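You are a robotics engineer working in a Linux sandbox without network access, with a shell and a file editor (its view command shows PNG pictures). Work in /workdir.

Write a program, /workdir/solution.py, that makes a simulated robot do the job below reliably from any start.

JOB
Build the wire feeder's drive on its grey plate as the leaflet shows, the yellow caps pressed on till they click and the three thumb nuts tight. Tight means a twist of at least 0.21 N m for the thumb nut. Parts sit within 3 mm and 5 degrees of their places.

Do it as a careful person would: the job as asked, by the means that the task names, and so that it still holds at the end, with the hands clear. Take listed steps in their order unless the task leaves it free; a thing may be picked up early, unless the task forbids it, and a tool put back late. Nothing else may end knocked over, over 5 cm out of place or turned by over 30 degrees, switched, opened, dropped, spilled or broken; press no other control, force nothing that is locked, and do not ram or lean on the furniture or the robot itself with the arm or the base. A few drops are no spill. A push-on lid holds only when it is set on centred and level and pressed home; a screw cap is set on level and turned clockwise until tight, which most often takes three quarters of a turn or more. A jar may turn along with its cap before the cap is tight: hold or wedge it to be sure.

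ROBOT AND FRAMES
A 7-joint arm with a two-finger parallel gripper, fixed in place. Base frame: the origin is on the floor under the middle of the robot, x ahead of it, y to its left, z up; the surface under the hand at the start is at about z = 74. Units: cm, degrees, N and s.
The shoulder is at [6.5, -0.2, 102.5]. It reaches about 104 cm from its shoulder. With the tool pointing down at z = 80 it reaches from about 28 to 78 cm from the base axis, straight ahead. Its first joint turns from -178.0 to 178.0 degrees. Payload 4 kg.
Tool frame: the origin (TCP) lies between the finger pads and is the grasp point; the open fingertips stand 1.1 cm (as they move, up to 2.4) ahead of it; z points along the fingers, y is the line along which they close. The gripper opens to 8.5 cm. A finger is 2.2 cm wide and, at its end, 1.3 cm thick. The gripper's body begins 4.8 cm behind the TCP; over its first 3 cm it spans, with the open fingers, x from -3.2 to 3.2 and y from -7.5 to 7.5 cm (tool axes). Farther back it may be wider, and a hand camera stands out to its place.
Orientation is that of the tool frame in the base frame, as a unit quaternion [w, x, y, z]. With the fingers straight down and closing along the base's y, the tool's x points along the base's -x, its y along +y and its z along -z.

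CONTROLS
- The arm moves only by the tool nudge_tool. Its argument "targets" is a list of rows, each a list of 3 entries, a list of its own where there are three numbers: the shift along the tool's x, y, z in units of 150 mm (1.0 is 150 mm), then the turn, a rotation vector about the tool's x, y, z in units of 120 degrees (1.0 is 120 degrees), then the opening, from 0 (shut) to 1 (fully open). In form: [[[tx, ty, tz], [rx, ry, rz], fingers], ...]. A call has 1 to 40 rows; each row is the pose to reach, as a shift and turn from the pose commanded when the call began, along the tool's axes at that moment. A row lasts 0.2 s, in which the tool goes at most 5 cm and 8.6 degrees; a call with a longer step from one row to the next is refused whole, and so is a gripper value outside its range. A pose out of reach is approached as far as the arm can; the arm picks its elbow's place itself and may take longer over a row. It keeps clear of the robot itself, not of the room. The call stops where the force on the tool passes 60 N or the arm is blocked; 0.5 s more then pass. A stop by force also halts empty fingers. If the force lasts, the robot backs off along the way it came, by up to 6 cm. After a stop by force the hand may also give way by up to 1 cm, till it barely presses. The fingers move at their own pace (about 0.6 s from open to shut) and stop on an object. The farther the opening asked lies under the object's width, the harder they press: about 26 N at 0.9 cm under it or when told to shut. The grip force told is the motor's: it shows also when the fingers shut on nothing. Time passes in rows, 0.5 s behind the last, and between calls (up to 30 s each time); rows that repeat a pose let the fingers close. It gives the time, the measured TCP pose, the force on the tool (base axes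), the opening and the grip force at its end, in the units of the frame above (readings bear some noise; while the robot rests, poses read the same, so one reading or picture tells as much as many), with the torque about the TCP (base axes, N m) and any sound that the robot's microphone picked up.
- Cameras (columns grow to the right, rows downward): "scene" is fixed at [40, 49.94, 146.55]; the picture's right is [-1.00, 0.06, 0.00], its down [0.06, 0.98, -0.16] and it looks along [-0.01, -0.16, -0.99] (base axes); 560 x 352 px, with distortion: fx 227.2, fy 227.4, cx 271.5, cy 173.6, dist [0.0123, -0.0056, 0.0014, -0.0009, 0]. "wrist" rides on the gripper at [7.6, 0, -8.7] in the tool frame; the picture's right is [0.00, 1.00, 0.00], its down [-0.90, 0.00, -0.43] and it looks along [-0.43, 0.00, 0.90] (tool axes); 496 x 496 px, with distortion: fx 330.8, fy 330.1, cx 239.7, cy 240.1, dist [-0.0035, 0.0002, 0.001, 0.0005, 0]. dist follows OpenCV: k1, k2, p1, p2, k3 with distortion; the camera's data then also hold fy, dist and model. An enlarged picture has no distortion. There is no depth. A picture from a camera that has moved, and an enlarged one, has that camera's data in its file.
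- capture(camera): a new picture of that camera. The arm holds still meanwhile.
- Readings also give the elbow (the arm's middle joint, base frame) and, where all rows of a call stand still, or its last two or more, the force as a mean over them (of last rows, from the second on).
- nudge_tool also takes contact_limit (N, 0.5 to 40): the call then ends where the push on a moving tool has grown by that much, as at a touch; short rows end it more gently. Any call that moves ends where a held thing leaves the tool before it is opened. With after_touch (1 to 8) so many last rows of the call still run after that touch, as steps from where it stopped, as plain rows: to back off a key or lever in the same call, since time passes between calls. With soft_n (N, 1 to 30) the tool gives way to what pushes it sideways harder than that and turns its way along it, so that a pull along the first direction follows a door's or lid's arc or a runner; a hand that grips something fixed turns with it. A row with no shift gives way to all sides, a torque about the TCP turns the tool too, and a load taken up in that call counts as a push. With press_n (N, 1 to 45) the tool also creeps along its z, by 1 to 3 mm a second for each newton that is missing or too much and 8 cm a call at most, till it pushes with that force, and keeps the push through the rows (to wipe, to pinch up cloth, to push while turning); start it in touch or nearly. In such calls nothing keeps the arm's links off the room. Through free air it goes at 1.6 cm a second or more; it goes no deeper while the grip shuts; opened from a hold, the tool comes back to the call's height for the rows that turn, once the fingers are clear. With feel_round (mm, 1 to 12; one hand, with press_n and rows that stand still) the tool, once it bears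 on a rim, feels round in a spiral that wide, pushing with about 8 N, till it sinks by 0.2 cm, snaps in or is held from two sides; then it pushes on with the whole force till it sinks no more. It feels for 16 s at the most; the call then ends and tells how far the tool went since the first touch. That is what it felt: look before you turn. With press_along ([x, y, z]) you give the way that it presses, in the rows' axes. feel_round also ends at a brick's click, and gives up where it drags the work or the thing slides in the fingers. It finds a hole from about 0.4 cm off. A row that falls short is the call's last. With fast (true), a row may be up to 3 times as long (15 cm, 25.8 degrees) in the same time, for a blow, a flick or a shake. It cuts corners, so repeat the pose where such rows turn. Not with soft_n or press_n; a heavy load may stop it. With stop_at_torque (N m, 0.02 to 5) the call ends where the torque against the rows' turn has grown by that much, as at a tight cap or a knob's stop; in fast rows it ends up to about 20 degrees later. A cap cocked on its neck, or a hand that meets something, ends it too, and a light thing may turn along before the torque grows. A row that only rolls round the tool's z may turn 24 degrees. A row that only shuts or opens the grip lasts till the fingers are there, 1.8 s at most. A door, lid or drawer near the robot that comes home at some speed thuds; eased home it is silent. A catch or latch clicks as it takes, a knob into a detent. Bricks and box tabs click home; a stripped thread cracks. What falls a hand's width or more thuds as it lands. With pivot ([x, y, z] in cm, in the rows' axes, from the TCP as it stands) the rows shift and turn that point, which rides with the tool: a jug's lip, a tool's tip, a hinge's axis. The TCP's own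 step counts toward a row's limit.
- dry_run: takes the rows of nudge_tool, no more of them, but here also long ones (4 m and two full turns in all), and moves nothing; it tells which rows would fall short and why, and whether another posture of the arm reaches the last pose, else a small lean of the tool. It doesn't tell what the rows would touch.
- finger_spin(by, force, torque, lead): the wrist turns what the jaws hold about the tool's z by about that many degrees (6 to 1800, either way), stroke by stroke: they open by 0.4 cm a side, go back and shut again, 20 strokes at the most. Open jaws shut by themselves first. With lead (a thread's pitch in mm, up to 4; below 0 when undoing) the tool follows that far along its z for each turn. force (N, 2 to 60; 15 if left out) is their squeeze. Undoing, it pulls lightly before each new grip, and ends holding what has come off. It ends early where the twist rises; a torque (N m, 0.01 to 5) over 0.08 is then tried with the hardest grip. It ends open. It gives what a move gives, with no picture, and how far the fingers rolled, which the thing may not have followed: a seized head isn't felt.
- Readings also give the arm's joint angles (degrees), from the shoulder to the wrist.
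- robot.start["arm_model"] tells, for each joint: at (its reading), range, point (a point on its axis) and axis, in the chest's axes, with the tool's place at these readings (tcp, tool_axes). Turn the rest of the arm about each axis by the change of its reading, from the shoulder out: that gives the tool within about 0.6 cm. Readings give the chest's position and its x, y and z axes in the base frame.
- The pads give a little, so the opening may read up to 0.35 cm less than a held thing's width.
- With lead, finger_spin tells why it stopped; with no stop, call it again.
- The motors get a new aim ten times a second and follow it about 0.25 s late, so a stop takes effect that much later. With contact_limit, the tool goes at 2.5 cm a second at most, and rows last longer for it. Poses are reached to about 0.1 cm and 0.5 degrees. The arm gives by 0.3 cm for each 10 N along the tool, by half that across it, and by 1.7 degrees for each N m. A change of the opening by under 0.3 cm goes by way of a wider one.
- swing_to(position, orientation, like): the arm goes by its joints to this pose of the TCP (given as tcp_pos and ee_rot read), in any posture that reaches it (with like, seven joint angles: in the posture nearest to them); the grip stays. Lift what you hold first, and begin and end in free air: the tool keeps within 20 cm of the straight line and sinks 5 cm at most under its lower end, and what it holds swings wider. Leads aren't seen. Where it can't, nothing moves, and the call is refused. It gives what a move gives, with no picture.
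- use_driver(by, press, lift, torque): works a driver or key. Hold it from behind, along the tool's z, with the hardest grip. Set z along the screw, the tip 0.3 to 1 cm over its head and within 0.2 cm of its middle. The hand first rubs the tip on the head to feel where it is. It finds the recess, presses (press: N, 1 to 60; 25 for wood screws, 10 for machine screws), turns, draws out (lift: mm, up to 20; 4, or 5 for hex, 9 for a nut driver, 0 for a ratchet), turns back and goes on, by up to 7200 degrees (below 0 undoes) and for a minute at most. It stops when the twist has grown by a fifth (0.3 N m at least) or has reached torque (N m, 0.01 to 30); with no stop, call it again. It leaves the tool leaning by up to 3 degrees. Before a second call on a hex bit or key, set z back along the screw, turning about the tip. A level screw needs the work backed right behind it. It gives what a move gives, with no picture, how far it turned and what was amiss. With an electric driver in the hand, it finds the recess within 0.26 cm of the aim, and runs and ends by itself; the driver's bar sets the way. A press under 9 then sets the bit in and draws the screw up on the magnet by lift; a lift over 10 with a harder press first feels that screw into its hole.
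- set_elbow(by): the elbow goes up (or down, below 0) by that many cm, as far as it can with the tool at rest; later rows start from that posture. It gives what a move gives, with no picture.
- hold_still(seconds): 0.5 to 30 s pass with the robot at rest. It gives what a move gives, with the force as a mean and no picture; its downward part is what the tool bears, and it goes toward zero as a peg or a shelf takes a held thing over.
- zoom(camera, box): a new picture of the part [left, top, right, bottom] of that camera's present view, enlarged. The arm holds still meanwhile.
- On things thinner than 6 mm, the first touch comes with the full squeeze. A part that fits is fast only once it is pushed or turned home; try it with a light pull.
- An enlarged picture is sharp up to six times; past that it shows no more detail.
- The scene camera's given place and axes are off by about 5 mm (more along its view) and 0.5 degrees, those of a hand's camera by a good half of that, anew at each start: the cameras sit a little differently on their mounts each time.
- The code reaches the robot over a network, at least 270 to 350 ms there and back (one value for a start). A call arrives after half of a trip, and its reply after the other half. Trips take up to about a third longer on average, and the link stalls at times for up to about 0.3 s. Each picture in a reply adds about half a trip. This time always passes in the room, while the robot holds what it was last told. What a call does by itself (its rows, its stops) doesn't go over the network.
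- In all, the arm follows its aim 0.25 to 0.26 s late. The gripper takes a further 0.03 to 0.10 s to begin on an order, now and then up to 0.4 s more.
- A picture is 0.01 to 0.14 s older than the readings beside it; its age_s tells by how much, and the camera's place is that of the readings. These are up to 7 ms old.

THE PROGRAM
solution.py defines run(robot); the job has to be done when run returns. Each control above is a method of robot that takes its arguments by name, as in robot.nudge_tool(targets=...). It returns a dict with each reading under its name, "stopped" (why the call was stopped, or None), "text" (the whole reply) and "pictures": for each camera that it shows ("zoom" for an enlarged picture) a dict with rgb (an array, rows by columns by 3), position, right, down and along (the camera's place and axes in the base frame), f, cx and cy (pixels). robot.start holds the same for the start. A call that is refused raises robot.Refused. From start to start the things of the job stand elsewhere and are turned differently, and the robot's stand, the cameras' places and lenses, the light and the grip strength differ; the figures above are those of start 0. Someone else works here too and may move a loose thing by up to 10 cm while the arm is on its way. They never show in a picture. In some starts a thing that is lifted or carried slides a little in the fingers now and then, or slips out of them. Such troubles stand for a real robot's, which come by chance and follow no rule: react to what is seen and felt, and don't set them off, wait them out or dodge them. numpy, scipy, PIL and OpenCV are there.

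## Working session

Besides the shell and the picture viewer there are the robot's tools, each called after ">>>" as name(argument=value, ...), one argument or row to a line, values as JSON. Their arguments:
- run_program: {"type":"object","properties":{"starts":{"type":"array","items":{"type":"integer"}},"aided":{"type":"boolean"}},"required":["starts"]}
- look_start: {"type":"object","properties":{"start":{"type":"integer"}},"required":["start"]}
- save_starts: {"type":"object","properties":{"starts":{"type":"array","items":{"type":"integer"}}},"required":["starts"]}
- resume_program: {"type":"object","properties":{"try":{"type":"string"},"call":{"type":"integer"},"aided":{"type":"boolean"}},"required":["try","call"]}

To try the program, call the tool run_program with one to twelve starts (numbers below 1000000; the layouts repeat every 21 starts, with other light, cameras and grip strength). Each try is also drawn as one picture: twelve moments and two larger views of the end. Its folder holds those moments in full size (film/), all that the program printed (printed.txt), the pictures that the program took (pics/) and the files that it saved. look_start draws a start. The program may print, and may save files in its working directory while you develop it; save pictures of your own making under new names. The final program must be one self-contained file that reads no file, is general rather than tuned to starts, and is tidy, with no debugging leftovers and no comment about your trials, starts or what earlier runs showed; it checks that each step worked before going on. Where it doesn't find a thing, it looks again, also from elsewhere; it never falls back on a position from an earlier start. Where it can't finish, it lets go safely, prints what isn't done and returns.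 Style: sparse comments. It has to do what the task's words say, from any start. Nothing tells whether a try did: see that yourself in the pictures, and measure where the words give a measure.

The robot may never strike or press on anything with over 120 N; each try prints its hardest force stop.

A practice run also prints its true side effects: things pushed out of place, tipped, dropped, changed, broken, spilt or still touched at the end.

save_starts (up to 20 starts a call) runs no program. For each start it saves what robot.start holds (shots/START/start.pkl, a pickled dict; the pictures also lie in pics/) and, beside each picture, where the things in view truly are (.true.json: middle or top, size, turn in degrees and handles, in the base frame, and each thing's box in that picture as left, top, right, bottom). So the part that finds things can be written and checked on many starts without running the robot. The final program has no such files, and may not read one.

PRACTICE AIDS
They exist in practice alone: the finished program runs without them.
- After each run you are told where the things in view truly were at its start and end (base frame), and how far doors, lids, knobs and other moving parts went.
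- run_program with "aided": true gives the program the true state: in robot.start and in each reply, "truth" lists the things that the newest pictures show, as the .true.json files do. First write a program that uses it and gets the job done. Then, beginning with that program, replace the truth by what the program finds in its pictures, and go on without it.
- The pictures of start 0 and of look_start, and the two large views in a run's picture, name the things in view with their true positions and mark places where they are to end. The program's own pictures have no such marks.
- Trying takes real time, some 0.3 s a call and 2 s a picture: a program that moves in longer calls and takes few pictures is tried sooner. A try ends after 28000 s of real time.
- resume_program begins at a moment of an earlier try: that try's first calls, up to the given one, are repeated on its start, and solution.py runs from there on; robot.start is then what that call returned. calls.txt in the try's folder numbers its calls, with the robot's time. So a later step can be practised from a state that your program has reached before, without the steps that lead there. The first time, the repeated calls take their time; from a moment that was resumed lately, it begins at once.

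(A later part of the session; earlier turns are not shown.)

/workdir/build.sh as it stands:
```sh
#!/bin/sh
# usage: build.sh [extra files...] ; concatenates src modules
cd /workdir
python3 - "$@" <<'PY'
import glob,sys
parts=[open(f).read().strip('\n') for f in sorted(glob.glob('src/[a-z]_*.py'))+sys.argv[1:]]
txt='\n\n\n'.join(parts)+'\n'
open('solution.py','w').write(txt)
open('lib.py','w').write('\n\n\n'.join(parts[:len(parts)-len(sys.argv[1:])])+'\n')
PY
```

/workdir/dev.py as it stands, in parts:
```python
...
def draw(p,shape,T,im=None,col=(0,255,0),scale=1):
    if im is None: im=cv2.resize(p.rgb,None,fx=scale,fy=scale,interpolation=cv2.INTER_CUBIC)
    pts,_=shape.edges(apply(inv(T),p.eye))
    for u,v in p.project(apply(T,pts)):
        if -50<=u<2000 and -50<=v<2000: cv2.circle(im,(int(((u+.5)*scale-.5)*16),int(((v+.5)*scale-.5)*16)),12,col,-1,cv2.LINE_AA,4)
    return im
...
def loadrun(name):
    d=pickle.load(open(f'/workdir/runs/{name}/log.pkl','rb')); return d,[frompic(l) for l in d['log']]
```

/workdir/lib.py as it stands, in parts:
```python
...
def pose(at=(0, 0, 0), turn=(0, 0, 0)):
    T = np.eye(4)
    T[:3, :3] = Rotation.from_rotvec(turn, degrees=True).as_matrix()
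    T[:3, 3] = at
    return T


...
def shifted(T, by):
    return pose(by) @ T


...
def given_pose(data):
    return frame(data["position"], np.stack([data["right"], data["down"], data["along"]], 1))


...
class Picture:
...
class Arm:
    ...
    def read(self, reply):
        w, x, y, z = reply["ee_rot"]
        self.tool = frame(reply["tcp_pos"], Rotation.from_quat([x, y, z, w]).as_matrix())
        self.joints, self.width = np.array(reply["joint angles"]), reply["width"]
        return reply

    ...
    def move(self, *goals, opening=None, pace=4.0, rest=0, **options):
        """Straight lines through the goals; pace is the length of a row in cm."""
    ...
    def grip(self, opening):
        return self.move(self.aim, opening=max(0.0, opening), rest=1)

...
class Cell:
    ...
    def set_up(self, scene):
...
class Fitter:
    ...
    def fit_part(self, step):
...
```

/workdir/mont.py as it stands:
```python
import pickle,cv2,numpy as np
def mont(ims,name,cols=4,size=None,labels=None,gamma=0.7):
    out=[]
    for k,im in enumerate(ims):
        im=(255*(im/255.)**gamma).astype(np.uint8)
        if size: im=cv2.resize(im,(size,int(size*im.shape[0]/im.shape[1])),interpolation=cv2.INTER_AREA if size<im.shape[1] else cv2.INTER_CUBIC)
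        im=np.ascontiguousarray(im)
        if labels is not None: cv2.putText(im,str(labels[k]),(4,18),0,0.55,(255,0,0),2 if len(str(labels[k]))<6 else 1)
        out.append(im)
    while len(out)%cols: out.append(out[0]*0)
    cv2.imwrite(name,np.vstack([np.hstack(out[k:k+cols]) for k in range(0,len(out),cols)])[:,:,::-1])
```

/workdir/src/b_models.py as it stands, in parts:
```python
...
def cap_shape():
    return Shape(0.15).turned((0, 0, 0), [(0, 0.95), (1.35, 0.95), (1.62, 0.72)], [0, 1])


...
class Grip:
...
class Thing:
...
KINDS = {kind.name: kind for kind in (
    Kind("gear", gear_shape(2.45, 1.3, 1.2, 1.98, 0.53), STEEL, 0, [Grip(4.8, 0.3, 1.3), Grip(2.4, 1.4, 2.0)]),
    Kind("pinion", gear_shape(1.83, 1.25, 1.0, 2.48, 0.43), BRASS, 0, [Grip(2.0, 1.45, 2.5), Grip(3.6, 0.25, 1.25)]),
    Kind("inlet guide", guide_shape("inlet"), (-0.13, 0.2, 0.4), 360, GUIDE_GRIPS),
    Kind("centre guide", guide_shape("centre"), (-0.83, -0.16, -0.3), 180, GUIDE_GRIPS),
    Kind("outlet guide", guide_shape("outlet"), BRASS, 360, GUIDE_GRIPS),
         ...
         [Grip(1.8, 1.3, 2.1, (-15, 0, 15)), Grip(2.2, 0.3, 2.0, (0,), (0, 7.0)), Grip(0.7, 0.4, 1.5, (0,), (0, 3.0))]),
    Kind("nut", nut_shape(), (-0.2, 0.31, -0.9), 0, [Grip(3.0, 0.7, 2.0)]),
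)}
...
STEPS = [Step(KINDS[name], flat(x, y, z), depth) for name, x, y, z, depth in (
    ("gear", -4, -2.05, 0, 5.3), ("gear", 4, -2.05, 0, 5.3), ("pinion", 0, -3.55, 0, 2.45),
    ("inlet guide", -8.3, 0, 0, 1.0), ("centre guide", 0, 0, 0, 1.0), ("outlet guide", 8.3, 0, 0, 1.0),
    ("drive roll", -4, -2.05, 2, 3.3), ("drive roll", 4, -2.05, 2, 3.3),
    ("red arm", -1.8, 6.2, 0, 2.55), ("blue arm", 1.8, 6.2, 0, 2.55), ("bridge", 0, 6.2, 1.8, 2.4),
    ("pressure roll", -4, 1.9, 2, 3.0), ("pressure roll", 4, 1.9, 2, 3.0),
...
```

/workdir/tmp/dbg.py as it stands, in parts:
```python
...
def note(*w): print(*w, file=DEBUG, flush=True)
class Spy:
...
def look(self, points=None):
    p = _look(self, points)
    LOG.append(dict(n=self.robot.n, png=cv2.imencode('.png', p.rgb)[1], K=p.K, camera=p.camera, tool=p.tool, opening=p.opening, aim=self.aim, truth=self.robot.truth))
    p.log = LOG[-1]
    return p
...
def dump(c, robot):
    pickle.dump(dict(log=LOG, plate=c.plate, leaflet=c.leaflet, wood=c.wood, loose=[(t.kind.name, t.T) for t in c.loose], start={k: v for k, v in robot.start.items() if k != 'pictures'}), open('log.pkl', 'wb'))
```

View /workdir/tmp/a.png

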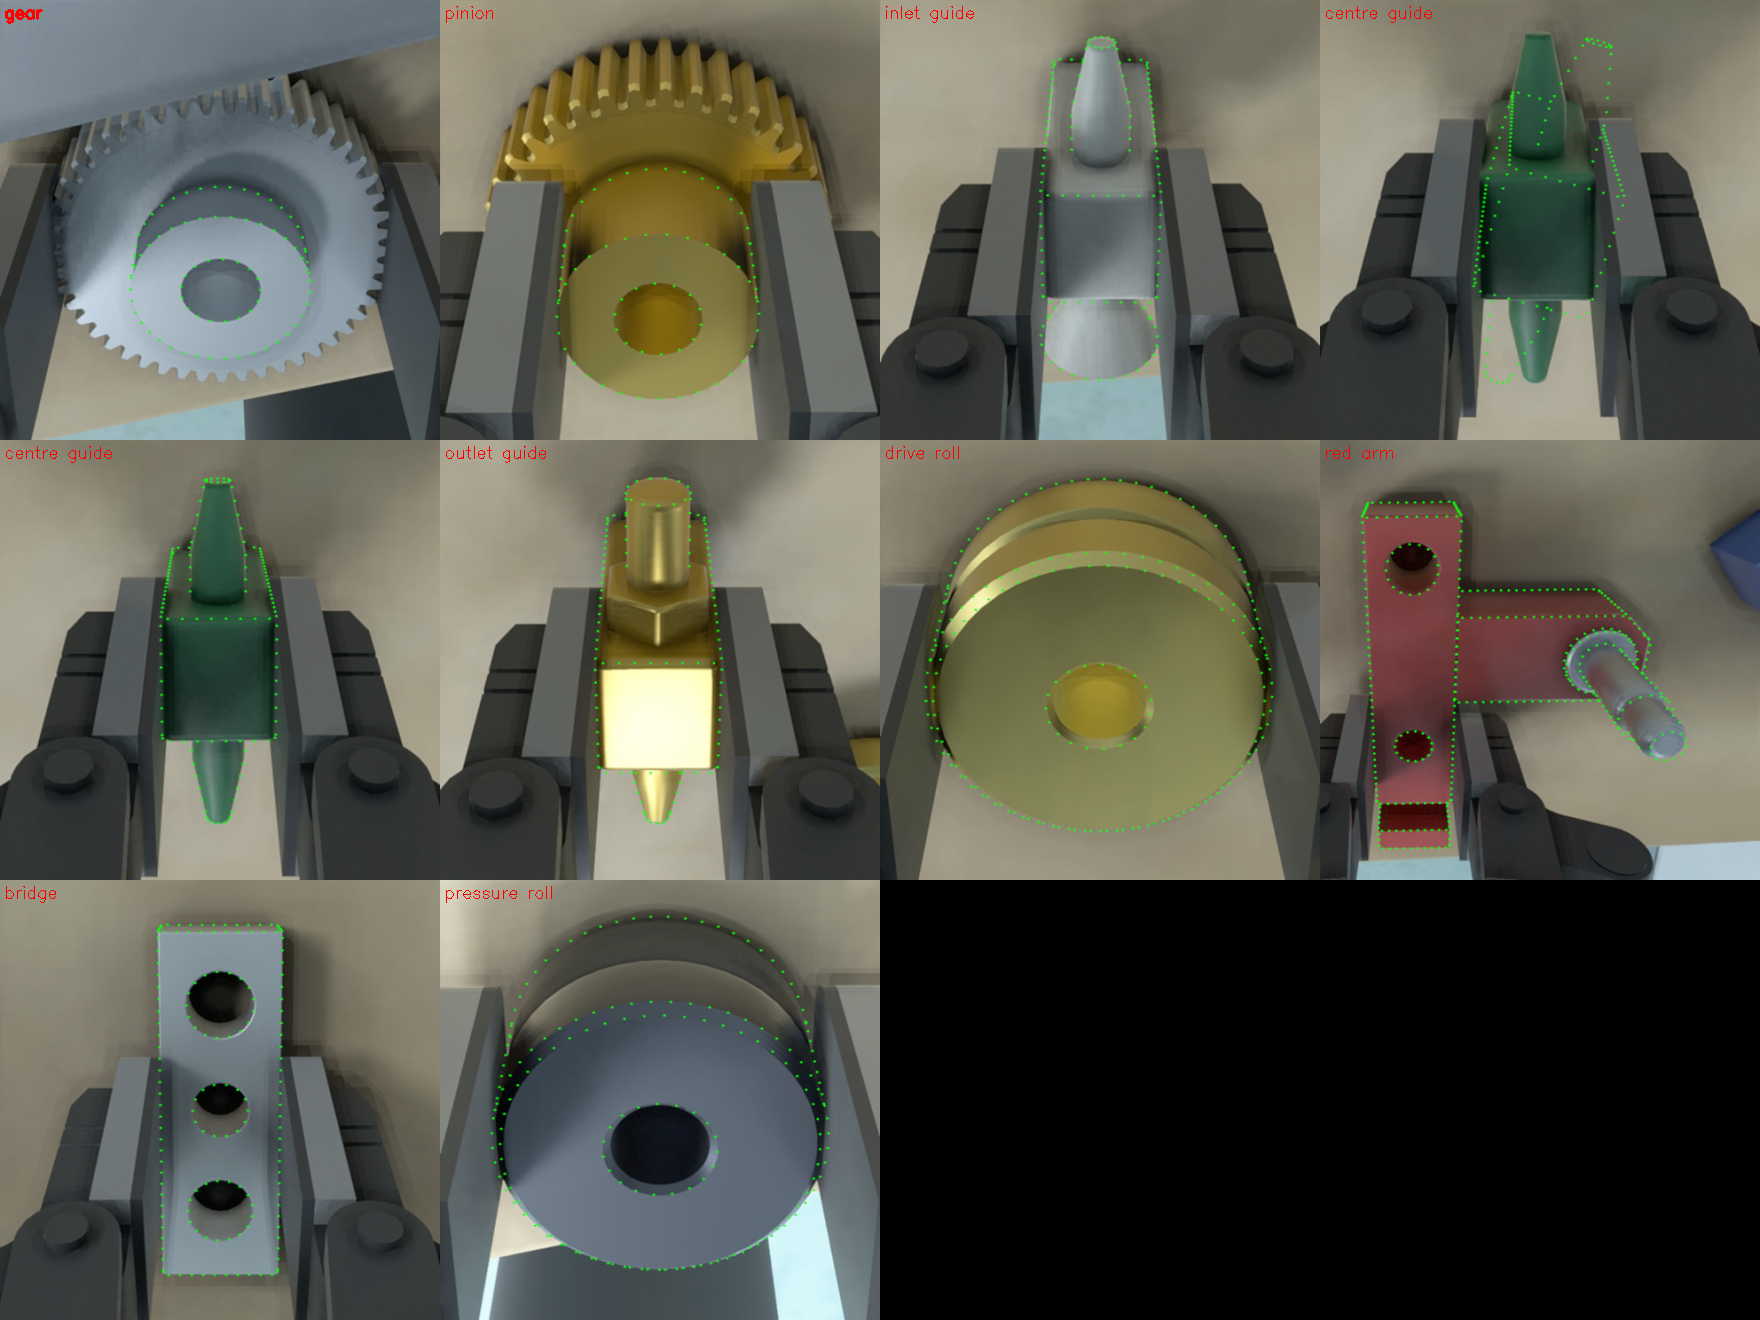

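```bash
cd /workdir && python3 - <<'E'
import re
s=open('src/b_models.py').read()
s=s.replace('''[(0, 0.95), (1.35, 0.95), (1.62, 0.72)], [0, 1])''','''[(0, 0.93), (1.05, 0.95), (1.35, 0.95), (1.62, 0.72)], [0, 1, 2])''')
s=s.replace('[Grip(3.0, 0.7, 2.0)]','[Grip(3.0, 1.25, 2.0)]')
open('src/b_models.py','w').write(s)
E
cat > tmp/exp_nut.py <<'E'
def show(tag, r):
    note(tag, r['text'].replace('\n', ' | ')[:900])
def nut_truth(robot, arm):
    arm.look()
    note('TRUTH', [t for t in robot.truth if 'nut' in str(t.get('name'))])
def run(robot):
    robot = Spy(robot)
    f = Fitter(robot); c = f.cell; arm = f.arm
    sc = robot.start['pictures']['scene']
    try:
        c.set_up(Picture(sc, given_pose(sc)))
        for k in (0, 6, 17):
            f.fit_part(STEPS[k])
        nut_truth(robot, arm)
        for i in range(4):
            r = robot.finger_spin(by=360, force=15, torque=0.3, lead=1.25); show('SPIN', r); arm.read(r); arm.aim = arm.tool
            nut_truth(robot, arm)
            if r['stopped']: break
        arm.grip(1.7)
        for i in range(6):
            r = arm.move(arm.aim @ pose(turn=(0, 0, 2)), rest=2); note('twist', r['moment'], r['ee_rot'])
        nut_truth(robot, arm)
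        c.held = None
        arm.grip(3.8); arm.move(shifted(arm.aim, 10 * Z)); c.fitted.append(Thing(STEPS[17].kind, c.plate @ STEPS[17].place))
        for k in (1, 7, 18):
            f.fit_part(STEPS[k])
        nut_truth(robot, arm)
        for i in range(14):
            r = arm.move(arm.aim @ pose(turn=(0, 0, 80)), press_n=4, stop_at_torque=0.15); note('stroke', r['moment'])
            nut_truth(robot, arm)
            if r['stopped']: break
            arm.grip(3.7); arm.move(arm.aim @ pose(turn=(0, 0, -80))); arm.grip(1.7)
        for i in range(6):
            r = arm.move(arm.aim @ pose(turn=(0, 0, 3)), rest=2); note('twist', r['moment'], r['ee_rot'])
        nut_truth(robot, arm)
        arm.grip(3.8); arm.move(shifted(arm.aim, 10 * Z))
    finally:
        dump(c, robot)
E
./build.sh tmp/dbg.py tmp/exp_nut.py
```

```text
(no output)
```

>>> run_program(
  starts=[2],
  aided=true,
)

```text
start 2: the program ran to its end; ended at 620 s after 526 calls; force stops 0; side effects: none; picture: runs/013_start2/film.png
truly, at the start (base frame, cm): brass pinion middle [46.6, 57.0, 75.3], turned 148.0 degrees; drive gear middle [32.1, 30.8, 75.0], turned -119.0 degrees; grooved drive roll middle [23.9, 69.1, 75.0], turned -15.0 degrees; drive gear middle [35.2, 68.7, 75.0], turned -76.0 degrees; grooved drive roll middle [26.7, 52.9, 75.0], turned 14.0 degrees; inlet guide middle [15.5, 50.7, 76.0], turned 40.0 degrees; centre guide middle [8.0, 71.2, 76.0], turned 0.0 degrees; outlet guide middle [32.3, 56.8, 76.0], turned 1.0 degrees; pressure arm middle [49.0, 18.0, 76.5], turned 41.0 degrees; pressure roll middle [75.7, 20.3, 75.0], turned -62.0 degrees; tension lever middle [59.1, 26.7, 75.1], turned 60.0 degrees; pressure arm middle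 [59.2, 12.7, 76.5], turned -9.0 degrees; pressure roll middle [39.4, 21.6, 75.0], turned -83.0 degrees; tension lever middle [77.6, 6.2, 75.1], turned -117.0 degrees; pivot bridge middle [70.8, 35.4, 74.5], turned -81.0 degrees; retaining cap middle [70.6, 24.3, 74.8], turned 5.0 degrees
truly, at the end (base frame, cm): brass pinion middle [46.6, 57.0, 75.3], turned 148.0 degrees; drive gear middle [32.1, 30.8, 75.0], turned -119.0 degrees; grooved drive roll middle [23.9, 69.1, 75.0], turned -15.0 degrees; drive gear middle [38.0, 38.6, 82.0], turned -20.0 degrees; grooved drive roll middle [37.9, 38.7, 84.0], turned -11.0 degrees; inlet guide middle [15.5, 50.7, 76.0], turned 40.0 degrees; centre guide middle [8.0, 71.2, 76.0], turned 0.0 degrees; outlet guide middle [32.3, 56.8, 76.0], turned 1.0 degrees; pressure arm middle [49.0, 18.0, 76.5], turned 41.0 degrees; tension lever middle [59.1, 26.7, 75.1], turned 60.0 degrees; pressure arm middle [59.2, 12.7, 76.5], turned -9.0 degrees; pressure roll middle [39.4, 21.6, 75.0], turned -83.0 degrees; tension lever middle [77.6, 6.2, 75.1], turned -117.0 degrees; pivot bridge middle [70.8, 35.4, 74.5], turned -81.0 degrees; retaining cap middle [64.6, 32.3, 74.8], turned -141.0 degrees; thumb nut middle [37.9, 38.6, 86.3], turned 169.0 degrees
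```

```bash
cd /workdir; grep -n 'SETBACK\|grasp\|SPIN\|TRUTH\|twist\|stroke\|finger_spin\|short' runs/013_start2/debug.txt | cut -c1-900 | head -40
```

```text
10:grasp gear [35.202 68.665 74.003] False 6.4 [ 66.993  74.308  76.665  -1.826 -14.888  -6.993]
27:grasp gear [21.715 45.039 74.001] True 6.4 [70.773 47.69  76.452  0.    -0.    -0.009]
46:short [ 0.027 -0.014  0.054]
53:grasp drive roll [26.716 52.828 74.   ] True 5.6 [68.594 56.732 76.869  0.     0.     6.406]
72:short [-0.146 -0.095 -0.122]
79:grasp nut [40.359 61.859 74.002] True 4.6 [60.954 70.749 77.627  0.     0.    -0.954]
98:short [ 0.183 -0.023  0.653]
102:TRUTH []
103:   [99 204.7] finger_spin {'by': 360, 'force': 15, 'torque': 0.3, 'lead': 1.25} tcp [37.99, 38.66, 89.3] F [-0.4, 0.0, 0.5] w 4.39 q [75, 38, 41, 90, -28, 62, -152]  {'mean force': [-0.1, -0.11, 0.13], 'fingers rolled': 360.0, 'strokes': 3}
104:SPIN time: 204.7 | tcp_pos: [37.99, 38.66, 89.3] | ee_rot: [0.003, -0.459, 0.888, 0.003] | ft_force: [-0.4, 0.0, 0.5] | mean force: [-0.1, -0.11, 0.13] | moment: [-0.01, 0.03, 0.03] | width: 4.39 | finger_force: 0.0 | joint angles: [74.9, 38.3, 40.9, 90.0, -27.7, 61.7, -152.2] | elbow: [13.6, 25.18, 135.24] | chest position: [0.01, 0.01, 102.46] | chest axes: [[1.0, 0.0, 0.0], [0.0, 1.0, 0.0], [0.0, 0.0, 1.0]] | fingers rolled: 360.0 | strokes: 3
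105:TRUTH []
106:   [101 237.2] finger_spin {'by': 360, 'force': 15, 'torque': 0.3, 'lead': 1.25} tcp [37.91, 38.61, 89.22] F [-0.2, 0.2, 0.3] w 4.39 q [73, 37, 37, 90, -25, 60, -155]  {'mean force': [0.07, 0.11, -0.07], 'fingers rolled': 360.0, 'strokes': 3}
107:SPIN time: 237.2 | tcp_pos: [37.91, 38.61, 89.22] | ee_rot: [0.004, -0.458, 0.889, 0.001] | ft_force: [-0.2, 0.2, 0.3] | mean force: [0.07, 0.11, -0.07] | moment: [-0.01, 0.01, 0.01] | width: 4.39 | finger_force: 0.2 | joint angles: [73.2, 37.4, 37.4, 90.2, -25.0, 60.4, -154.6] | elbow: [13.98, 24.33, 135.62] | chest position: [0.01, 0.01, 102.46] | chest axes: [[1.0, 0.0, 0.0], [0.0, 1.0, 0.0], [0.0, 0.0, 1.0]] | fingers rolled: 360.0 | strokes: 3
108:TRUTH []
109:   [103 269.5] finger_spin {'by': 360, 'force': 15, 'torque': 0.3, 'lead': 1.25} tcp [37.96, 38.7, 89.12] F [0.1, -0.7, -0.4] w 4.39 q [74, 38, 38, 90, -25, 60, -155]  {'mean force': [0.01, -0.14, -0.11], 'fingers rolled': 360.0, 'strokes': 3}
110:SPIN time: 269.5 | tcp_pos: [37.96, 38.7, 89.12] | ee_rot: [0.008, -0.456, 0.89, -0.002] | ft_force: [0.1, -0.7, -0.4] | mean force: [0.01, -0.14, -0.11] | moment: [0.01, 0.04, -0.03] | width: 4.39 | finger_force: 0.1 | joint angles: [74.0, 37.6, 38.2, 90.4, -25.3, 60.0, -154.9] | elbow: [13.62, 24.95, 135.45] | chest position: [0.01, 0.01, 102.46] | chest axes: [[1.0, 0.0, 0.0], [0.0, 1.0, 0.0], [0.0, 0.0, 1.0]] | fingers rolled: 360.0 | strokes: 3
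111:TRUTH []
112:   [105 302.0] finger_spin {'by': 360, 'force': 15, 'torque': 0.3, 'lead': 1.25} tcp [37.95, 38.69, 89.02] F [0.6, 0.1, -0.6] w 4.39 q [74, 38, 39, 91, -26, 60, -155]  {'mean force': [-0.03, -0.1, -0.2], 'fingers rolled': 360.0, 'strokes': 3}
113:SPIN time: 302.0 | tcp_pos: [37.95, 38.69, 89.02] | ee_rot: [0.011, -0.455, 0.891, -0.003] | ft_force: [0.6, 0.1, -0.6] | mean force: [-0.03, -0.1, -0.2] | moment: [-0.05, 0.01, 0.02] | width: 4.39 | finger_force: 0.0 | joint angles: [74.5, 37.7, 38.7, 90.7, -25.5, 59.7, -154.8] | elbow: [13.69, 24.75, 135.4] | chest position: [0.01, 0.01, 102.46] | chest axes: [[1.0, 0.0, 0.0], [0.0, 1.0, 0.0], [0.0, 0.0, 1.0]] | fingers rolled: 360.0 | strokes: 3
114:TRUTH []
117:twist [0.03, -0.01, 0.03] [0.01, -0.44, 0.898, -0.004]
119:twist [-0.02, -0.03, 0.01] [0.01, -0.424, 0.906, -0.004]
121:twist [0.01, 0.03, 0.02] [0.011, -0.41, 0.912, -0.004]
123:twist [-0.05, 0.03, 0.0] [0.01, -0.394, 0.919, -0.004]
125:twist [0.0, -0.03, 0.01] [0.01, -0.377, 0.926, -0.004]
127:twist [-0.09, -0.12, 0.0] [0.009, -0.359, 0.933, -0.003]
128:TRUTH []
131:   dry would fall short: row 8, 9, 10, 11, 12, 13, 14, 15, 16, 17, 18, 19, 20, 21, 22, 23, 24, 25, 26, 27, 28, 29, 30, 31 (row 8: joint 6, 7 at its end (1 is at the shoulder); short by 1.3 cm and 5.0 degrees; another posture of the arm reaches the last pose)
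132:   dry would fall short: row 9, 10, 11, 12, 13, 14, 15, 16, 17, 18, 19, 20, 21, 22, 23, 24, 25, 26, 27, 28, 29, 30, 31 (row 9: joint 6, 7 at its end (1 is at the shoulder); short by 0.6 cm and 4.0 degrees; another posture of the arm reaches the last pose)
133:   dry would fall short: row 11, 12, 13, 14, 15, 16, 17, 18, 19, 20, 21, 22, 23, 24, 25, 26, 27, 28, 29, 30, 31 (row 11: joint 6, 7 at its end (1 is at the shoulder); short by 0.7 cm and 5.0 degrees; another posture of the arm reaches the last pose)
134:   dry would fall short: row 7, 8, 9, 10, 11, 12, 13, 14, 15, 16, 17, 18, 19, 20, 21, 22, 23, 24, 25, 26, 27, 28, 29, 30, 31 (row 7: joint 6, 7 at its end (1 is at the shoulder); short by 0.5 cm and 2.0 degrees; another posture of the arm reaches the last pose)
135:   dry would fall short: row 9, 10, 11, 12, 13, 14, 15, 16, 17, 18, 19, 20, 21, 22, 23, 24, 25, 26, 27, 28, 29, 30, 31 (row 9: joint 6, 7 at its end (1 is at the shoulder); short by 0.8 cm and 5.0 degrees; another posture of the arm reaches the last pose)
136:   dry would fall short: row 11, 12, 13, 14, 15, 16, 17, 18, 19, 20, 21, 22, 23, 24, 25, 26, 27, 28, 29, 30, 31 (row 11: joint 6, 7 at its end (1 is at the shoulder); short by 0.8 cm and 6.0 degrees; another posture of the arm reaches the last pose)
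137:   dry would fall short: row 7, 8, 9, 10, 11, 12, 13, 14, 15, 16, 17, 18, 19, 20, 21, 22, 23, 24, 25, 26, 27, 28, 29, 30, 31 (row 7: joint 6, 7 at its end (1 is at the shoulder); short by 1.1 cm and 5.0 degrees; another posture of the arm reaches the last pose)
138:   dry would fall short: row 8, 9, 10, 11, 12, 13, 14, 15, 16, 17, 18, 19, 20, 21, 22, 23, 24, 25, 26, 27, 28, 29, 30, 31 (row 8: joint 6, 7 at its end (1 is at the shoulder); short by 0.5 cm and 3.0 degrees; another posture of the arm reaches the last pose)
139:   dry would fall short: row 10, 11, 12, 13, 14, 15, 16, 17, 18, 19, 20, 21, 22, 23, 24, 25, 26, 27, 28, 29, 30, 31 (row 10: joint 6, 7 at its end (1 is at the shoulder); short by 0.7 cm and 5.0 degrees; another posture of the arm reaches the last pose)
140:   dry would fall short: row 6, 7, 8, 9, 10, 11, 12, 13, 14, 15, 16, 17, 18, 19, 20, 21, 22, 23, 24, 25, 26, 27, 28, 29, 30, 31 (row 6: joint 6, 7 at its end (1 is at the shoulder); short by 1.0 cm and 5.0 degrees; another posture of the arm reaches the last pose)
141:   dry would fall short: row 7, 8, 9, 10, 11, 12, 13, 14, 15, 16, 17, 18, 19, 20, 21, 22, 23, 24, 25, 26, 27, 28, 29, 30, 31 (row 7: joint 6, 7 at its end (1 is at the shoulder); short by 0.6 cm and 4.0 degrees; another posture of the arm reaches the last pose)
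142:   dry would fall short: row 9, 10, 11, 12, 13, 14, 15, 16, 17, 18, 19, 20, 21, 22, 23, 24, 25, 26, 27, 28, 29, 30, 31 (row 9: joint 6, 7 at its end (1 is at the shoulder); short by 0.8 cm and 6.0 degrees; another posture of the arm reaches the last pose)
143:   dry would fall short: row 4, 5, 6, 7, 8, 9, 10, 11, 12, 13, 14, 15, 16, 17, 18, 19, 20, 21, 22, 23, 24, 25, 26, 27, 28, 29, 30, 31 (row 4: joint 6, 7 at its end (1 is at the shoulder); short by 0.5 cm and 2.0 degrees; another posture of the arm reaches the last pose)
```

```bash
cd /workdir && sed -n '79,101p' runs/013_start2/debug.txt | sed 's/the commanded pose.*//' | cut -c1-220; cat > tmp/u3.py <<'E'
exec(open('/workdir/dev.py').read())
d,pics=loadrun('013_start2')
i0=[i for i,p in enumerate(pics) if p.l.get('kind')=='nut'][0]
ims=[];lab=[]
for p in pics[i0:i0+8]:
    ims.append(draw(p,KINDS['nut'].shape,p.l['T']) if 'T' in p.l else p.rgb); lab.append(p.l['n'])
mont(ims,'tmp/a.png',cols=4,size=400,labels=lab)
E
python3 tmp/u3.py
```

```text
grasp nut [40.359 61.859 74.002] True 4.6 [60.954 70.749 77.627  0.     0.    -0.954]
   [83 159.1] nudge_tool {'targets': 18} tcp [40.45, 61.88, 86.68] F [0.5, -0.5, 0.2] w 4.63 q [60, 69, -4, 22, 3, 90, -2]  {'mean force': [-0.01, 0.06, 0.24]}
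close look [-0.038  0.06   0.   ] [-0. -0. -0.] 0.945084810256958
   [86 162.3] nudge_tool {'targets': 1} tcp [40.42, 61.88, 84.12] F [0.3, -0.5, 0.1] w 4.63 q [60, 69, -4, 25, 3, 85, -2]  
   [87 165.8] nudge_tool {'targets': 2, 'contact_limit': 5} tcp [40.4, 61.88, 77.62] F [-0.8, -0.1, -0.5] w 4.63 q [60, 72, -4, 31, 3, 77, -2]  
   [88 167.4] nudge_tool {'targets': 2} tcp [40.42, 61.87, 77.7] F [1.1, -0.3, -0.2] w 2.88 q [60, 72, -4, 31, 3, 77, -2]  {'mean force': [0.22, 0.07, 0.17]}
width 2.88 3.0
held firm [0.027 0.019 0.018] [-0.138  0.389  0.   ] 0.89
held free [-0.004  0.027  0.051] [-0.43   0.215  0.   ] 0.87
   [90 170.2] nudge_tool {'targets': 6} tcp [40.47, 61.99, 86.71] F [-0.3, -0.2, 0.1] w 2.88 q [60, 69, -4, 20, 3, 90, -2]  
   [92 174.9] nudge_tool {'targets': 15} tcp [38.15, 38.48, 91.77] F [0.4, 0.0, -0.7] w 2.88 q [47, 32, -5, 87, 3, 60, 3]  {'mean force': [-0.29, -0.44, -0.14]}
held firm [-0.017  0.002  0.015] [-0.102 -0.055  0.   ] 0.74
held free [-0.043  0.005  0.039] [-0.223 -0.335 -0.   ] 0.71
off [ 0.234 -0.129  3.063] [ 0.348 -0.25   0.094] lag [ 0.215 -0.163 -0.222]
   [94 177.6] nudge_tool {'targets': 5} tcp [37.9, 38.79, 90.6] F [-0.5, -0.5, 0.1] w 2.88 q [47, 34, -5, 87, 3, 60, 2]  
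held firm [-0.009  0.003  0.009] [-0.068 -0.08   0.   ] 0.76
held free [-0.022  0.005  0.021] [-0.153 -0.227 -0.   ] 0.76
off [-0.055  0.122  1.858] [-0.158  0.154  0.053] lag [ 0.185 -0.027 -0.055]
   [96 180.6] nudge_tool {'targets': 8, 'contact_limit': 5} tcp [37.95, 38.65, 89.45] F [0.8, -0.7, 0.9] w 2.88 q [47, 34, -5, 88, 3, 58, 2] STOP stopped in row 6: the force on the tool changed by as much as was asked; 
short [ 0.183 -0.023  0.653]
held firm [0.001 0.001 0.009] [-0.01   0.409  0.   ] 0.81
held free [-0.002  0.003  0.013] [-0.057  0.434  0.   ] 0.81
off [0.009 0.003 0.67 ] [ 0.171 -0.086  0.025] lag [ 0.02   0.009 -0.029]
```

View /workdir/tmp/a.png

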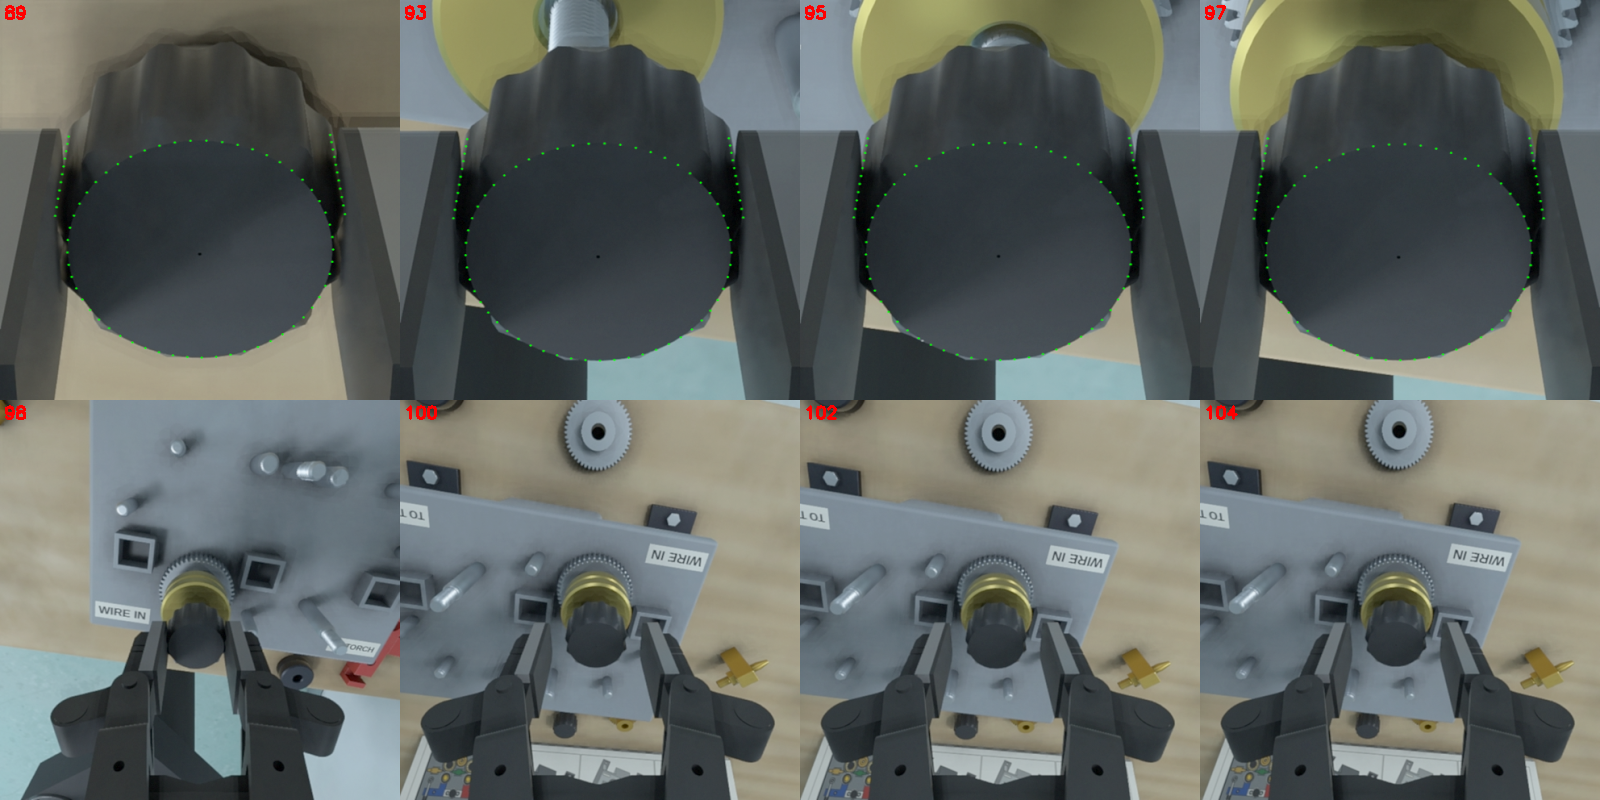

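```bash
cd /workdir && sed -n '94,100p' runs/013_start2/calls.txt | cut -c1-150; cat > solution.py <<'E'
import numpy as np
from scipy.spatial.transform import Rotation
D=open('debug.txt','w')
def run(robot):
    def go(turn, dz, opening, step=22, rest=0, **o):
        n=max(1,int(np.ceil(abs(turn)/step)))
        rows=[[[0,0,dz/15*k/n],[0,0,turn/120*k/n],opening/8.5] for k in range(1,n+1)]
        r=robot.nudge_tool(targets=rows+rows[-1:]*rest,**o)
        w,x,y,z=r['ee_rot']; R=Rotation.from_quat([x,y,z,w]).as_matrix()
        print(r['time'],turn,opening,o,'tcp',r['tcp_pos'],'yaw %.1f'%np.degrees(np.arctan2(R[1,0],R[0,0])),'F',r['ft_force'],'M',r['moment'],'w',r['width'],r['finger_force'],np.round(r['joint angles']).astype(int).tolist(),(r['stopped'] or '')[:90],r.get('heard',''),file=D,flush=True)
        return r
    print(list(robot.start),file=D)
    r=go(110,0.04,2.4)
    for i in range(12):
        go(0,0,3.5,rest=1); go(-220,0,3.5); go(0,0,2.4,rest=1)
        r=go(220,0.076,2.4,stop_at_torque=0.15)
        if r['stopped']: break
    go(0,0,3.5,rest=1); go(-60,0,3.5); go(0,0,1.7,rest=1)
    for i in range(14):
        r=go(3,0,1.7,step=1,rest=1)
    go(0,0,3.5,rest=1); go(0,-4,3.5); go(0,-4,3.5)
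    robot.capture(camera='wrist')
E
```

```text
94 177.6 s nudge_tool
95 178.0 s zoom
96 180.6 s nudge_tool
97 181.0 s zoom
98 181.7 s zoom
99 204.7 s finger_spin
100 205.0 s zoom
```

>>> resume_program(
  try="013_start2",
  call=97,
  aided=true,
)

```text
start 2: the program ran to its end; ended at 325 s after 62 calls; force stops 0; side effects: none; picture: runs/014_start2/film.png
truly, at the start (base frame, cm): brass pinion middle [46.6, 57.0, 75.3], turned 148.0 degrees; drive gear middle [32.1, 30.8, 75.0], turned -119.0 degrees; grooved drive roll middle [23.9, 69.1, 75.0], turned -15.0 degrees; drive gear middle [35.2, 68.7, 75.0], turned -76.0 degrees; grooved drive roll middle [26.7, 52.9, 75.0], turned 14.0 degrees; inlet guide middle [15.5, 50.7, 76.0], turned 40.0 degrees; centre guide middle [8.0, 71.2, 76.0], turned 0.0 degrees; outlet guide middle [32.3, 56.8, 76.0], turned 1.0 degrees; pressure arm middle [49.0, 18.0, 76.5], turned 41.0 degrees; pressure roll middle [75.7, 20.3, 75.0], turned -62.0 degrees; tension lever middle [59.1, 26.7, 75.1], turned 60.0 degrees; pressure arm middle [59.2, 12.7, 76.5], turned -9.0 degrees; pressure roll middle [39.4, 21.6, 75.0], turned -83.0 degrees; tension lever middle [77.6, 6.2, 75.1], turned -117.0 degrees; pivot bridge middle [70.8, 35.4, 74.5], turned -81.0 degrees; retaining cap middle [70.6, 24.3, 74.8], turned 5.0 degrees
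truly, at the end (base frame, cm): brass pinion middle [46.6, 57.0, 75.3], turned 148.0 degrees; drive gear middle [32.1, 30.8, 75.0], turned -119.0 degrees; grooved drive roll middle [23.9, 69.1, 75.0], turned -15.0 degrees; drive gear middle [38.0, 38.6, 82.0], turned -20.0 degrees; grooved drive roll middle [37.9, 38.7, 84.0], turned -12.0 degrees; inlet guide middle [15.5, 50.7, 76.0], turned 40.0 degrees; centre guide middle [8.0, 71.2, 76.0], turned 0.0 degrees; outlet guide middle [32.3, 56.8, 76.0], turned 1.0 degrees; pressure arm middle [49.0, 18.0, 76.5], turned 41.0 degrees; tension lever middle [59.1, 26.7, 75.1], turned 60.0 degrees; pressure arm middle [59.2, 12.7, 76.5], turned -9.0 degrees; pressure roll middle [39.4, 21.6, 75.0], turned -83.0 degrees; tension lever middle [77.6, 6.2, 75.1], turned -117.0 degrees; pivot bridge middle [70.8, 35.4, 74.5], turned -81.0 degrees; thumb nut middle [37.9, 38.6, 86.1], turned 163.0 degrees; thumb nut middle [53.3, 54.0, 75.1], turned -29.0 degrees
```

```bash
cd /workdir && cat runs/014_start2/debug.txt | cut -c1-230 | grep -v ' 0 3.5 \| 0 2.4 '; cat runs/014_start2/printed.txt | tail -5 | cut -c1-300
```

```text
['stopped', 'text', 'time', 'tcp_pos', 'ee_rot', 'ft_force', 'moment', 'width', 'finger_force', 'joint angles', 'elbow', 'chest position', 'chest axes', '4.74 times; it has an f, cx and cy of its own', 'truth', 'pictures', 'arm_mo
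177.3 110 2.4 {} tcp [37.86, 38.75, 89.46] yaw -55.5 F [0.8, -3.7, 0.1] M [-0.03, -0.05, 0.0] w 2.91 11.6 [90, 55, 79, 90, -55, 81, -62]  
183.2 -220 3.5 {} tcp [37.81, 38.75, 89.44] yaw 164.6 F [0.1, 0.7, -0.7] M [0.02, 0.0, 0.01] w 3.5 0.0 [14, 64, -85, 87, 63, 86, 66]  
188.4 220 2.4 {'stop_at_torque': 0.15} tcp [37.99, 38.53, 89.4] yaw -55.9 F [0.2, -6.8, -0.4] M [-0.07, -0.09, 0.06] w 2.88 10.9 [90, 55, 79, 90, -55, 80, -62]  
195.5 -220 3.5 {} tcp [37.91, 38.67, 89.33] yaw 164.7 F [-0.1, 1.0, -0.4] M [-0.05, 0.02, 0.02] w 3.53 0.0 [13, 64, -84, 87, 63, 86, 67]  
200.5 220 2.4 {'stop_at_torque': 0.15} tcp [37.96, 38.6, 89.29] yaw -55.9 F [-1.0, -4.8, 0.6] M [-0.06, -0.01, -0.04] w 2.79 8.2 [90, 55, 79, 90, -55, 80, -62]  
206.7 -220 3.5 {} tcp [37.95, 38.79, 89.19] yaw 164.5 F [-0.2, 0.5, 0.4] M [-0.03, 0.03, -0.01] w 3.46 0.1 [13, 64, -85, 87, 64, 86, 66]  
211.8 220 2.4 {'stop_at_torque': 0.15} tcp [38.02, 38.53, 89.25] yaw -56.1 F [-1.3, -6.1, 0.2] M [-0.1, 0.04, 0.03] w 2.77 9.1 [90, 55, 78, 90, -54, 80, -62]  
218.0 -220 3.5 {} tcp [37.94, 38.76, 89.21] yaw 164.6 F [-0.4, 0.1, 0.5] M [0.0, 0.01, -0.06] w 3.47 0.0 [14, 64, -85, 87, 64, 87, 66]  
223.1 220 2.4 {'stop_at_torque': 0.15} tcp [37.98, 38.54, 89.13] yaw -55.8 F [1.0, -4.6, -1.1] M [-0.06, -0.05, -0.02] w 2.82 8.9 [90, 55, 78, 91, -54, 79, -62]  
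229.3 -220 3.5 {} tcp [37.91, 38.67, 89.08] yaw 164.7 F [-0.4, -0.6, -0.5] M [0.03, -0.04, 0.0] w 3.46 0.0 [13, 65, -86, 87, 64, 87, 66]  
234.4 220 2.4 {'stop_at_torque': 0.15} tcp [38.01, 38.51, 89.09] yaw -55.5 F [0.0, -7.2, 0.0] M [-0.14, -0.03, 0.02] w 2.8 9.1 [89, 54, 77, 90, -54, 79, -62]  
240.4 -220 3.5 {} tcp [38.0, 38.69, 89.06] yaw 164.8 F [-0.3, 0.0, 0.3] M [0.03, 0.01, 0.03] w 3.5 0.1 [13, 65, -86, 87, 65, 87, 66]  
245.6 220 2.4 {'stop_at_torque': 0.15} tcp [37.99, 38.57, 88.95] yaw -55.8 F [1.7, -4.1, 0.1] M [-0.06, -0.01, -0.02] w 2.77 8.8 [90, 55, 77, 91, -54, 79, -62]  
251.6 -220 3.5 {} tcp [37.91, 38.75, 88.94] yaw 164.7 F [-1.0, 0.3, 0.3] M [-0.04, -0.03, 0.0] w 3.5 0.1 [13, 65, -86, 87, 65, 87, 66]  
256.8 220 2.4 {'stop_at_torque': 0.15} tcp [37.95, 38.62, 88.89] yaw -56.1 F [1.8, -5.3, -0.5] M [-0.07, 0.0, -0.01] w 2.79 8.6 [90, 55, 77, 91, -54, 79, -62]  
262.6 -220 3.5 {} tcp [37.97, 38.66, 88.75] yaw 164.8 F [-0.4, -0.4, 0.6] M [0.02, -0.01, 0.02] w 3.48 0.1 [13, 65, -85, 87, 65, 87, 66]  
267.9 220 2.4 {'stop_at_torque': 0.15} tcp [37.97, 38.57, 88.83] yaw -55.7 F [0.4, -5.3, 0.5] M [-0.05, -0.07, 0.05] w 2.81 8.9 [90, 55, 77, 91, -54, 79, -62]  
274.7 -220 3.5 {} tcp [37.84, 38.74, 88.79] yaw 164.5 F [-0.2, 0.7, 0.4] M [0.03, -0.04, -0.01] w 3.45 0.0 [14, 65, -86, 87, 65, 87, 65]  
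280.2 220 2.4 {'stop_at_torque': 0.15} tcp [38.02, 38.49, 88.72] yaw -55.8 F [0.2, -6.0, 0.0] M [-0.06, -0.02, 0.0] w 2.79 8.9 [89, 55, 77, 91, -54, 78, -62]  
286.4 -220 3.5 {} tcp [37.82, 38.75, 88.6] yaw 164.9 F [0.9, -0.8, 0.0] M [-0.01, -0.02, 0.01] w 3.46 0.0 [17, 51, -62, 88, 47, 70, 78]  
291.2 220 2.4 {'stop_at_torque': 0.15} tcp [37.97, 38.61, 88.64] yaw 4.1 F [-0.1, -2.1, -0.3] M [0.05, 0.0, -0.01] w 2.87 8.2 [74, 38, 40, 91, -28, 60, -23] stopped in row 9: the torque grew by the amount asked; the commanded pose
295.1 -60 3.5 {} tcp [38.03, 38.6, 88.56] yaw 64.4 F [0.0, -0.2, -0.3] M [0.03, 0.02, -0.01] w 3.51 0.0 [47, 35, -4, 89, 3, 56, 12]  
296.6 0 1.7 {} tcp [37.94, 38.63, 88.69] yaw 64.6 F [-2.5, 0.2, 0.5] M [-0.02, 0.03, 0.0] w 2.85 22.2 [47, 35, -4, 89, 3, 56, 12]  
298.3 3 1.7 {} tcp [37.94, 38.63, 88.69] yaw 61.7 F [-2.6, -0.2, 1.6] M [-0.01, 0.01, 0.16] w 2.85 22.3 [48, 35, -4, 89, 2, 56, 10]  
300.0 3 1.7 {} tcp [37.94, 38.63, 88.69] yaw 58.8 F [-3.1, -0.4, 2.8] M [-0.04, -0.02, 0.24] w 2.85 21.7 [48, 35, -3, 89, 2, 56, 7]  
301.8 3 1.7 {} tcp [37.95, 38.64, 88.68] yaw 55.7 F [-3.3, 1.0, 0.4] M [-0.05, 0.0, 0.26] w 2.85 21.4 [49, 35, -2, 89, 1, 56, 5]  
303.5 3 1.7 {} tcp [37.97, 38.68, 88.68] yaw 52.7 F [-1.3, 1.0, 0.1] M [-0.09, -0.06, 0.21] w 2.85 21.8 [49, 35, -1, 89, 1, 56, 2]  
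305.1 3 1.7 {} tcp [37.94, 38.63, 88.67] yaw 49.8 F [-0.4, 0.4, 0.4] M [0.03, 0.0, 0.21] w 2.85 22.0 [50, 35, -1, 89, 0, 56, 0]  
306.9 3 1.7 {} tcp [37.98, 38.68, 88.67] yaw 46.5 F [-0.9, -0.3, 0.0] M [0.04, 0.04, 0.14] w 2.85 21.6 [50, 35, 0, 89, 0, 56, -4]  
308.5 3 1.7 {} tcp [38.06, 38.72, 88.66] yaw 43.3 F [-0.3, 0.5, 0.3] M [-0.01, -0.03, 0.16] w 2.85 21.5 [51, 35, 1, 89, -1, 56, -6]  
310.4 3 1.7 {} tcp [38.02, 38.67, 88.66] yaw 40.9 F [-1.2, 0.4, 0.4] M [-0.01, 0.06, 0.11] w 2.85 22.2 [51, 35, 2, 89, -2, 56, -8]  
312.1 3 1.7 {} tcp [38.04, 38.7, 88.66] yaw 37.2 F [0.5, 0.2, 0.5] M [0.11, 0.1, -0.07] w 2.8 21.4 [52, 35, 3, 89, -2, 56, -12]  
313.8 3 1.7 {} tcp [37.99, 38.62, 88.65] yaw 34.6 F [-2.4, 0.1, 0.9] M [0.03, -0.03, 0.07] w 2.8 22.1 [52, 34, 3, 90, -2, 56, -14]  
315.6 3 1.7 {} tcp [38.0, 38.63, 88.65] yaw 31.8 F [-0.5, -0.1, 0.7] M [-0.06, 0.02, 0.23] w 2.8 22.4 [53, 34, 4, 89, -3, 56, -16]  
317.2 3 1.7 {} tcp [37.98, 38.61, 88.65] yaw 29.0 F [-0.5, 0.0, 0.2] M [-0.08, 0.0, 0.29] w 2.85 22.0 [53, 34, 5, 90, -4, 56, -18]  
318.9 3 1.7 {} tcp [38.0, 38.62, 88.65] yaw 26.0 F [-0.8, -0.1, -0.3] M [0.07, -0.04, 0.28] w 2.85 21.8 [53, 34, 5, 90, -4, 56, -21]  
320.6 3 1.7 {} tcp [37.98, 38.61, 88.64] yaw 22.7 F [-0.1, 2.7, 0.1] M [-0.04, -0.04, 0.26] w 2.85 21.6 [54, 34, 6, 90, -5, 56, -24]  
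```

```bash
cd /workdir && grep -n ' 29[0-9]\.' runs/014_start2/calls.txt; cat > solution.py <<'E'
import numpy as np
from scipy.spatial.transform import Rotation
D=open('debug.txt','w')
def run(robot):
    def show(r):
        w,x,y,z=r['ee_rot']; R=Rotation.from_quat([x,y,z,w]).as_matrix()
        print(r['time'],'tcp',r['tcp_pos'],'yaw %.1f'%np.degrees(np.arctan2(R[1,0],R[0,0])),'F',r['ft_force'],'M',r['moment'],'w',r['width'],r['finger_force'],np.round(r['joint angles']).astype(int).tolist(),r['stopped'],r['text'].split('chest axes')[1][56:].replace('\n',' | '),file=D,flush=True)
    show(robot.start)
    for tq in (0.3,0.3,0.45):
        show(robot.finger_spin(by=40,force=15,torque=tq,lead=1.0))
        robot.capture(camera='wrist')
E
```

```text
138:138 291.2 s nudge_tool
139:139 293.5 s nudge_tool
140:140 295.1 s nudge_tool
141:141 296.6 s nudge_tool
142:142 298.3 s nudge_tool
```

>>> resume_program(
  try="014_start2",
  call=140,
)

```text
start 2: the program ran to its end; ended at 325 s after 6 calls; force stops 0; side effects: none; picture: runs/015_start2/film.png
truly, at the start (base frame, cm): brass pinion middle [46.6, 57.0, 75.3], turned 148.0 degrees; drive gear middle [32.1, 30.8, 75.0], turned -119.0 degrees; grooved drive roll middle [23.9, 69.1, 75.0], turned -15.0 degrees; drive gear middle [35.2, 68.7, 75.0], turned -76.0 degrees; grooved drive roll middle [26.7, 52.9, 75.0], turned 14.0 degrees; inlet guide middle [15.5, 50.7, 76.0], turned 40.0 degrees; centre guide middle [8.0, 71.2, 76.0], turned 0.0 degrees; outlet guide middle [32.3, 56.8, 76.0], turned 1.0 degrees; pressure arm middle [49.0, 18.0, 76.5], turned 41.0 degrees; pressure roll middle [75.7, 20.3, 75.0], turned -62.0 degrees; tension lever middle [59.1, 26.7, 75.1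], turned 60.0 degrees; pressure arm middle [59.2, 12.7, 76.5], turned -9.0 degrees; pressure roll middle [39.4, 21.6, 75.0], turned -83.0 degrees; tension lever middle [77.6, 6.2, 75.1], turned -117.0 degrees; pivot bridge middle [70.8, 35.4, 74.5], turned -81.0 degrees; retaining cap middle [70.6, 24.3, 74.8], turned 5.0 degrees
truly, at the end (base frame, cm): brass pinion middle [46.6, 57.0, 75.3], turned 148.0 degrees; drive gear middle [32.1, 30.8, 75.0], turned -119.0 degrees; grooved drive roll middle [23.9, 69.1, 75.0], turned -15.0 degrees; drive gear middle [38.0, 38.6, 82.0], turned -20.0 degrees; grooved drive roll middle [37.9, 38.7, 84.0], turned -12.0 degrees; inlet guide middle [15.5, 50.7, 76.0], turned 40.0 degrees; centre guide middle [8.0, 71.2, 76.0], turned 0.0 degrees; outlet guide middle [32.3, 56.8, 76.0], turned 1.0 degrees; pressure arm middle [49.0, 18.0, 76.5], turned 41.0 degrees; pressure arm middle [59.2, 12.7, 76.5], turned -9.0 degrees; pressure roll middle [39.4, 21.6, 75.0], turned -83.0 degrees; tension lever middle [77.6, 6.2, 75.1], turned -117.0 degrees; pivot bridge middle [70.8, 35.4, 74.5], turned -81.0 degrees; thumb nut middle [37.9, 38.6, 86.1], turned 163.0 degrees; thumb nut middle [53.3, 54.0, 75.1], turned -29.0 degrees; thumb nut middle [14.0, 74.4, 75.1], turned -50.0 degrees
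```

```bash
cd /workdir && cat runs/015_start2/debug.txt | cut -c1-600
```

```text
296.5 tcp [38.05, 38.68, 88.64] yaw 70.0 F [0.5, 0.6, -0.4] M [-0.05, 0.02, 0.02] w 3.49 0.0 [48, 35, -5, 89, 4, 56, 16] None 
309.6 tcp [37.91, 38.75, 88.59] yaw 25.1 F [-0.6, 0.8, -0.3] M [-0.01, 0.0, 0.02] w 4.37 0.0 [52, 35, 3, 89, -2, 56, -24] None ngers rolled: 40.0 | strokes: 2
317.0 tcp [37.94, 38.63, 88.59] yaw -15.2 F [-0.4, 0.4, 0.1] M [-0.01, 0.02, -0.01] w 4.34 0.1 [57, 35, 11, 89, -7, 56, -59] None ngers rolled: 40.0 | strokes: 1
324.1 tcp [37.92, 38.66, 88.6] yaw -54.9 F [0.6, 0.1, 1.1] M [0.02, 0.01, 0.04] w 4.4 0.0 [62, 35, 19, 90, -13, 57, -95] None ngers rolled: 40.0 | strokes: 1
```

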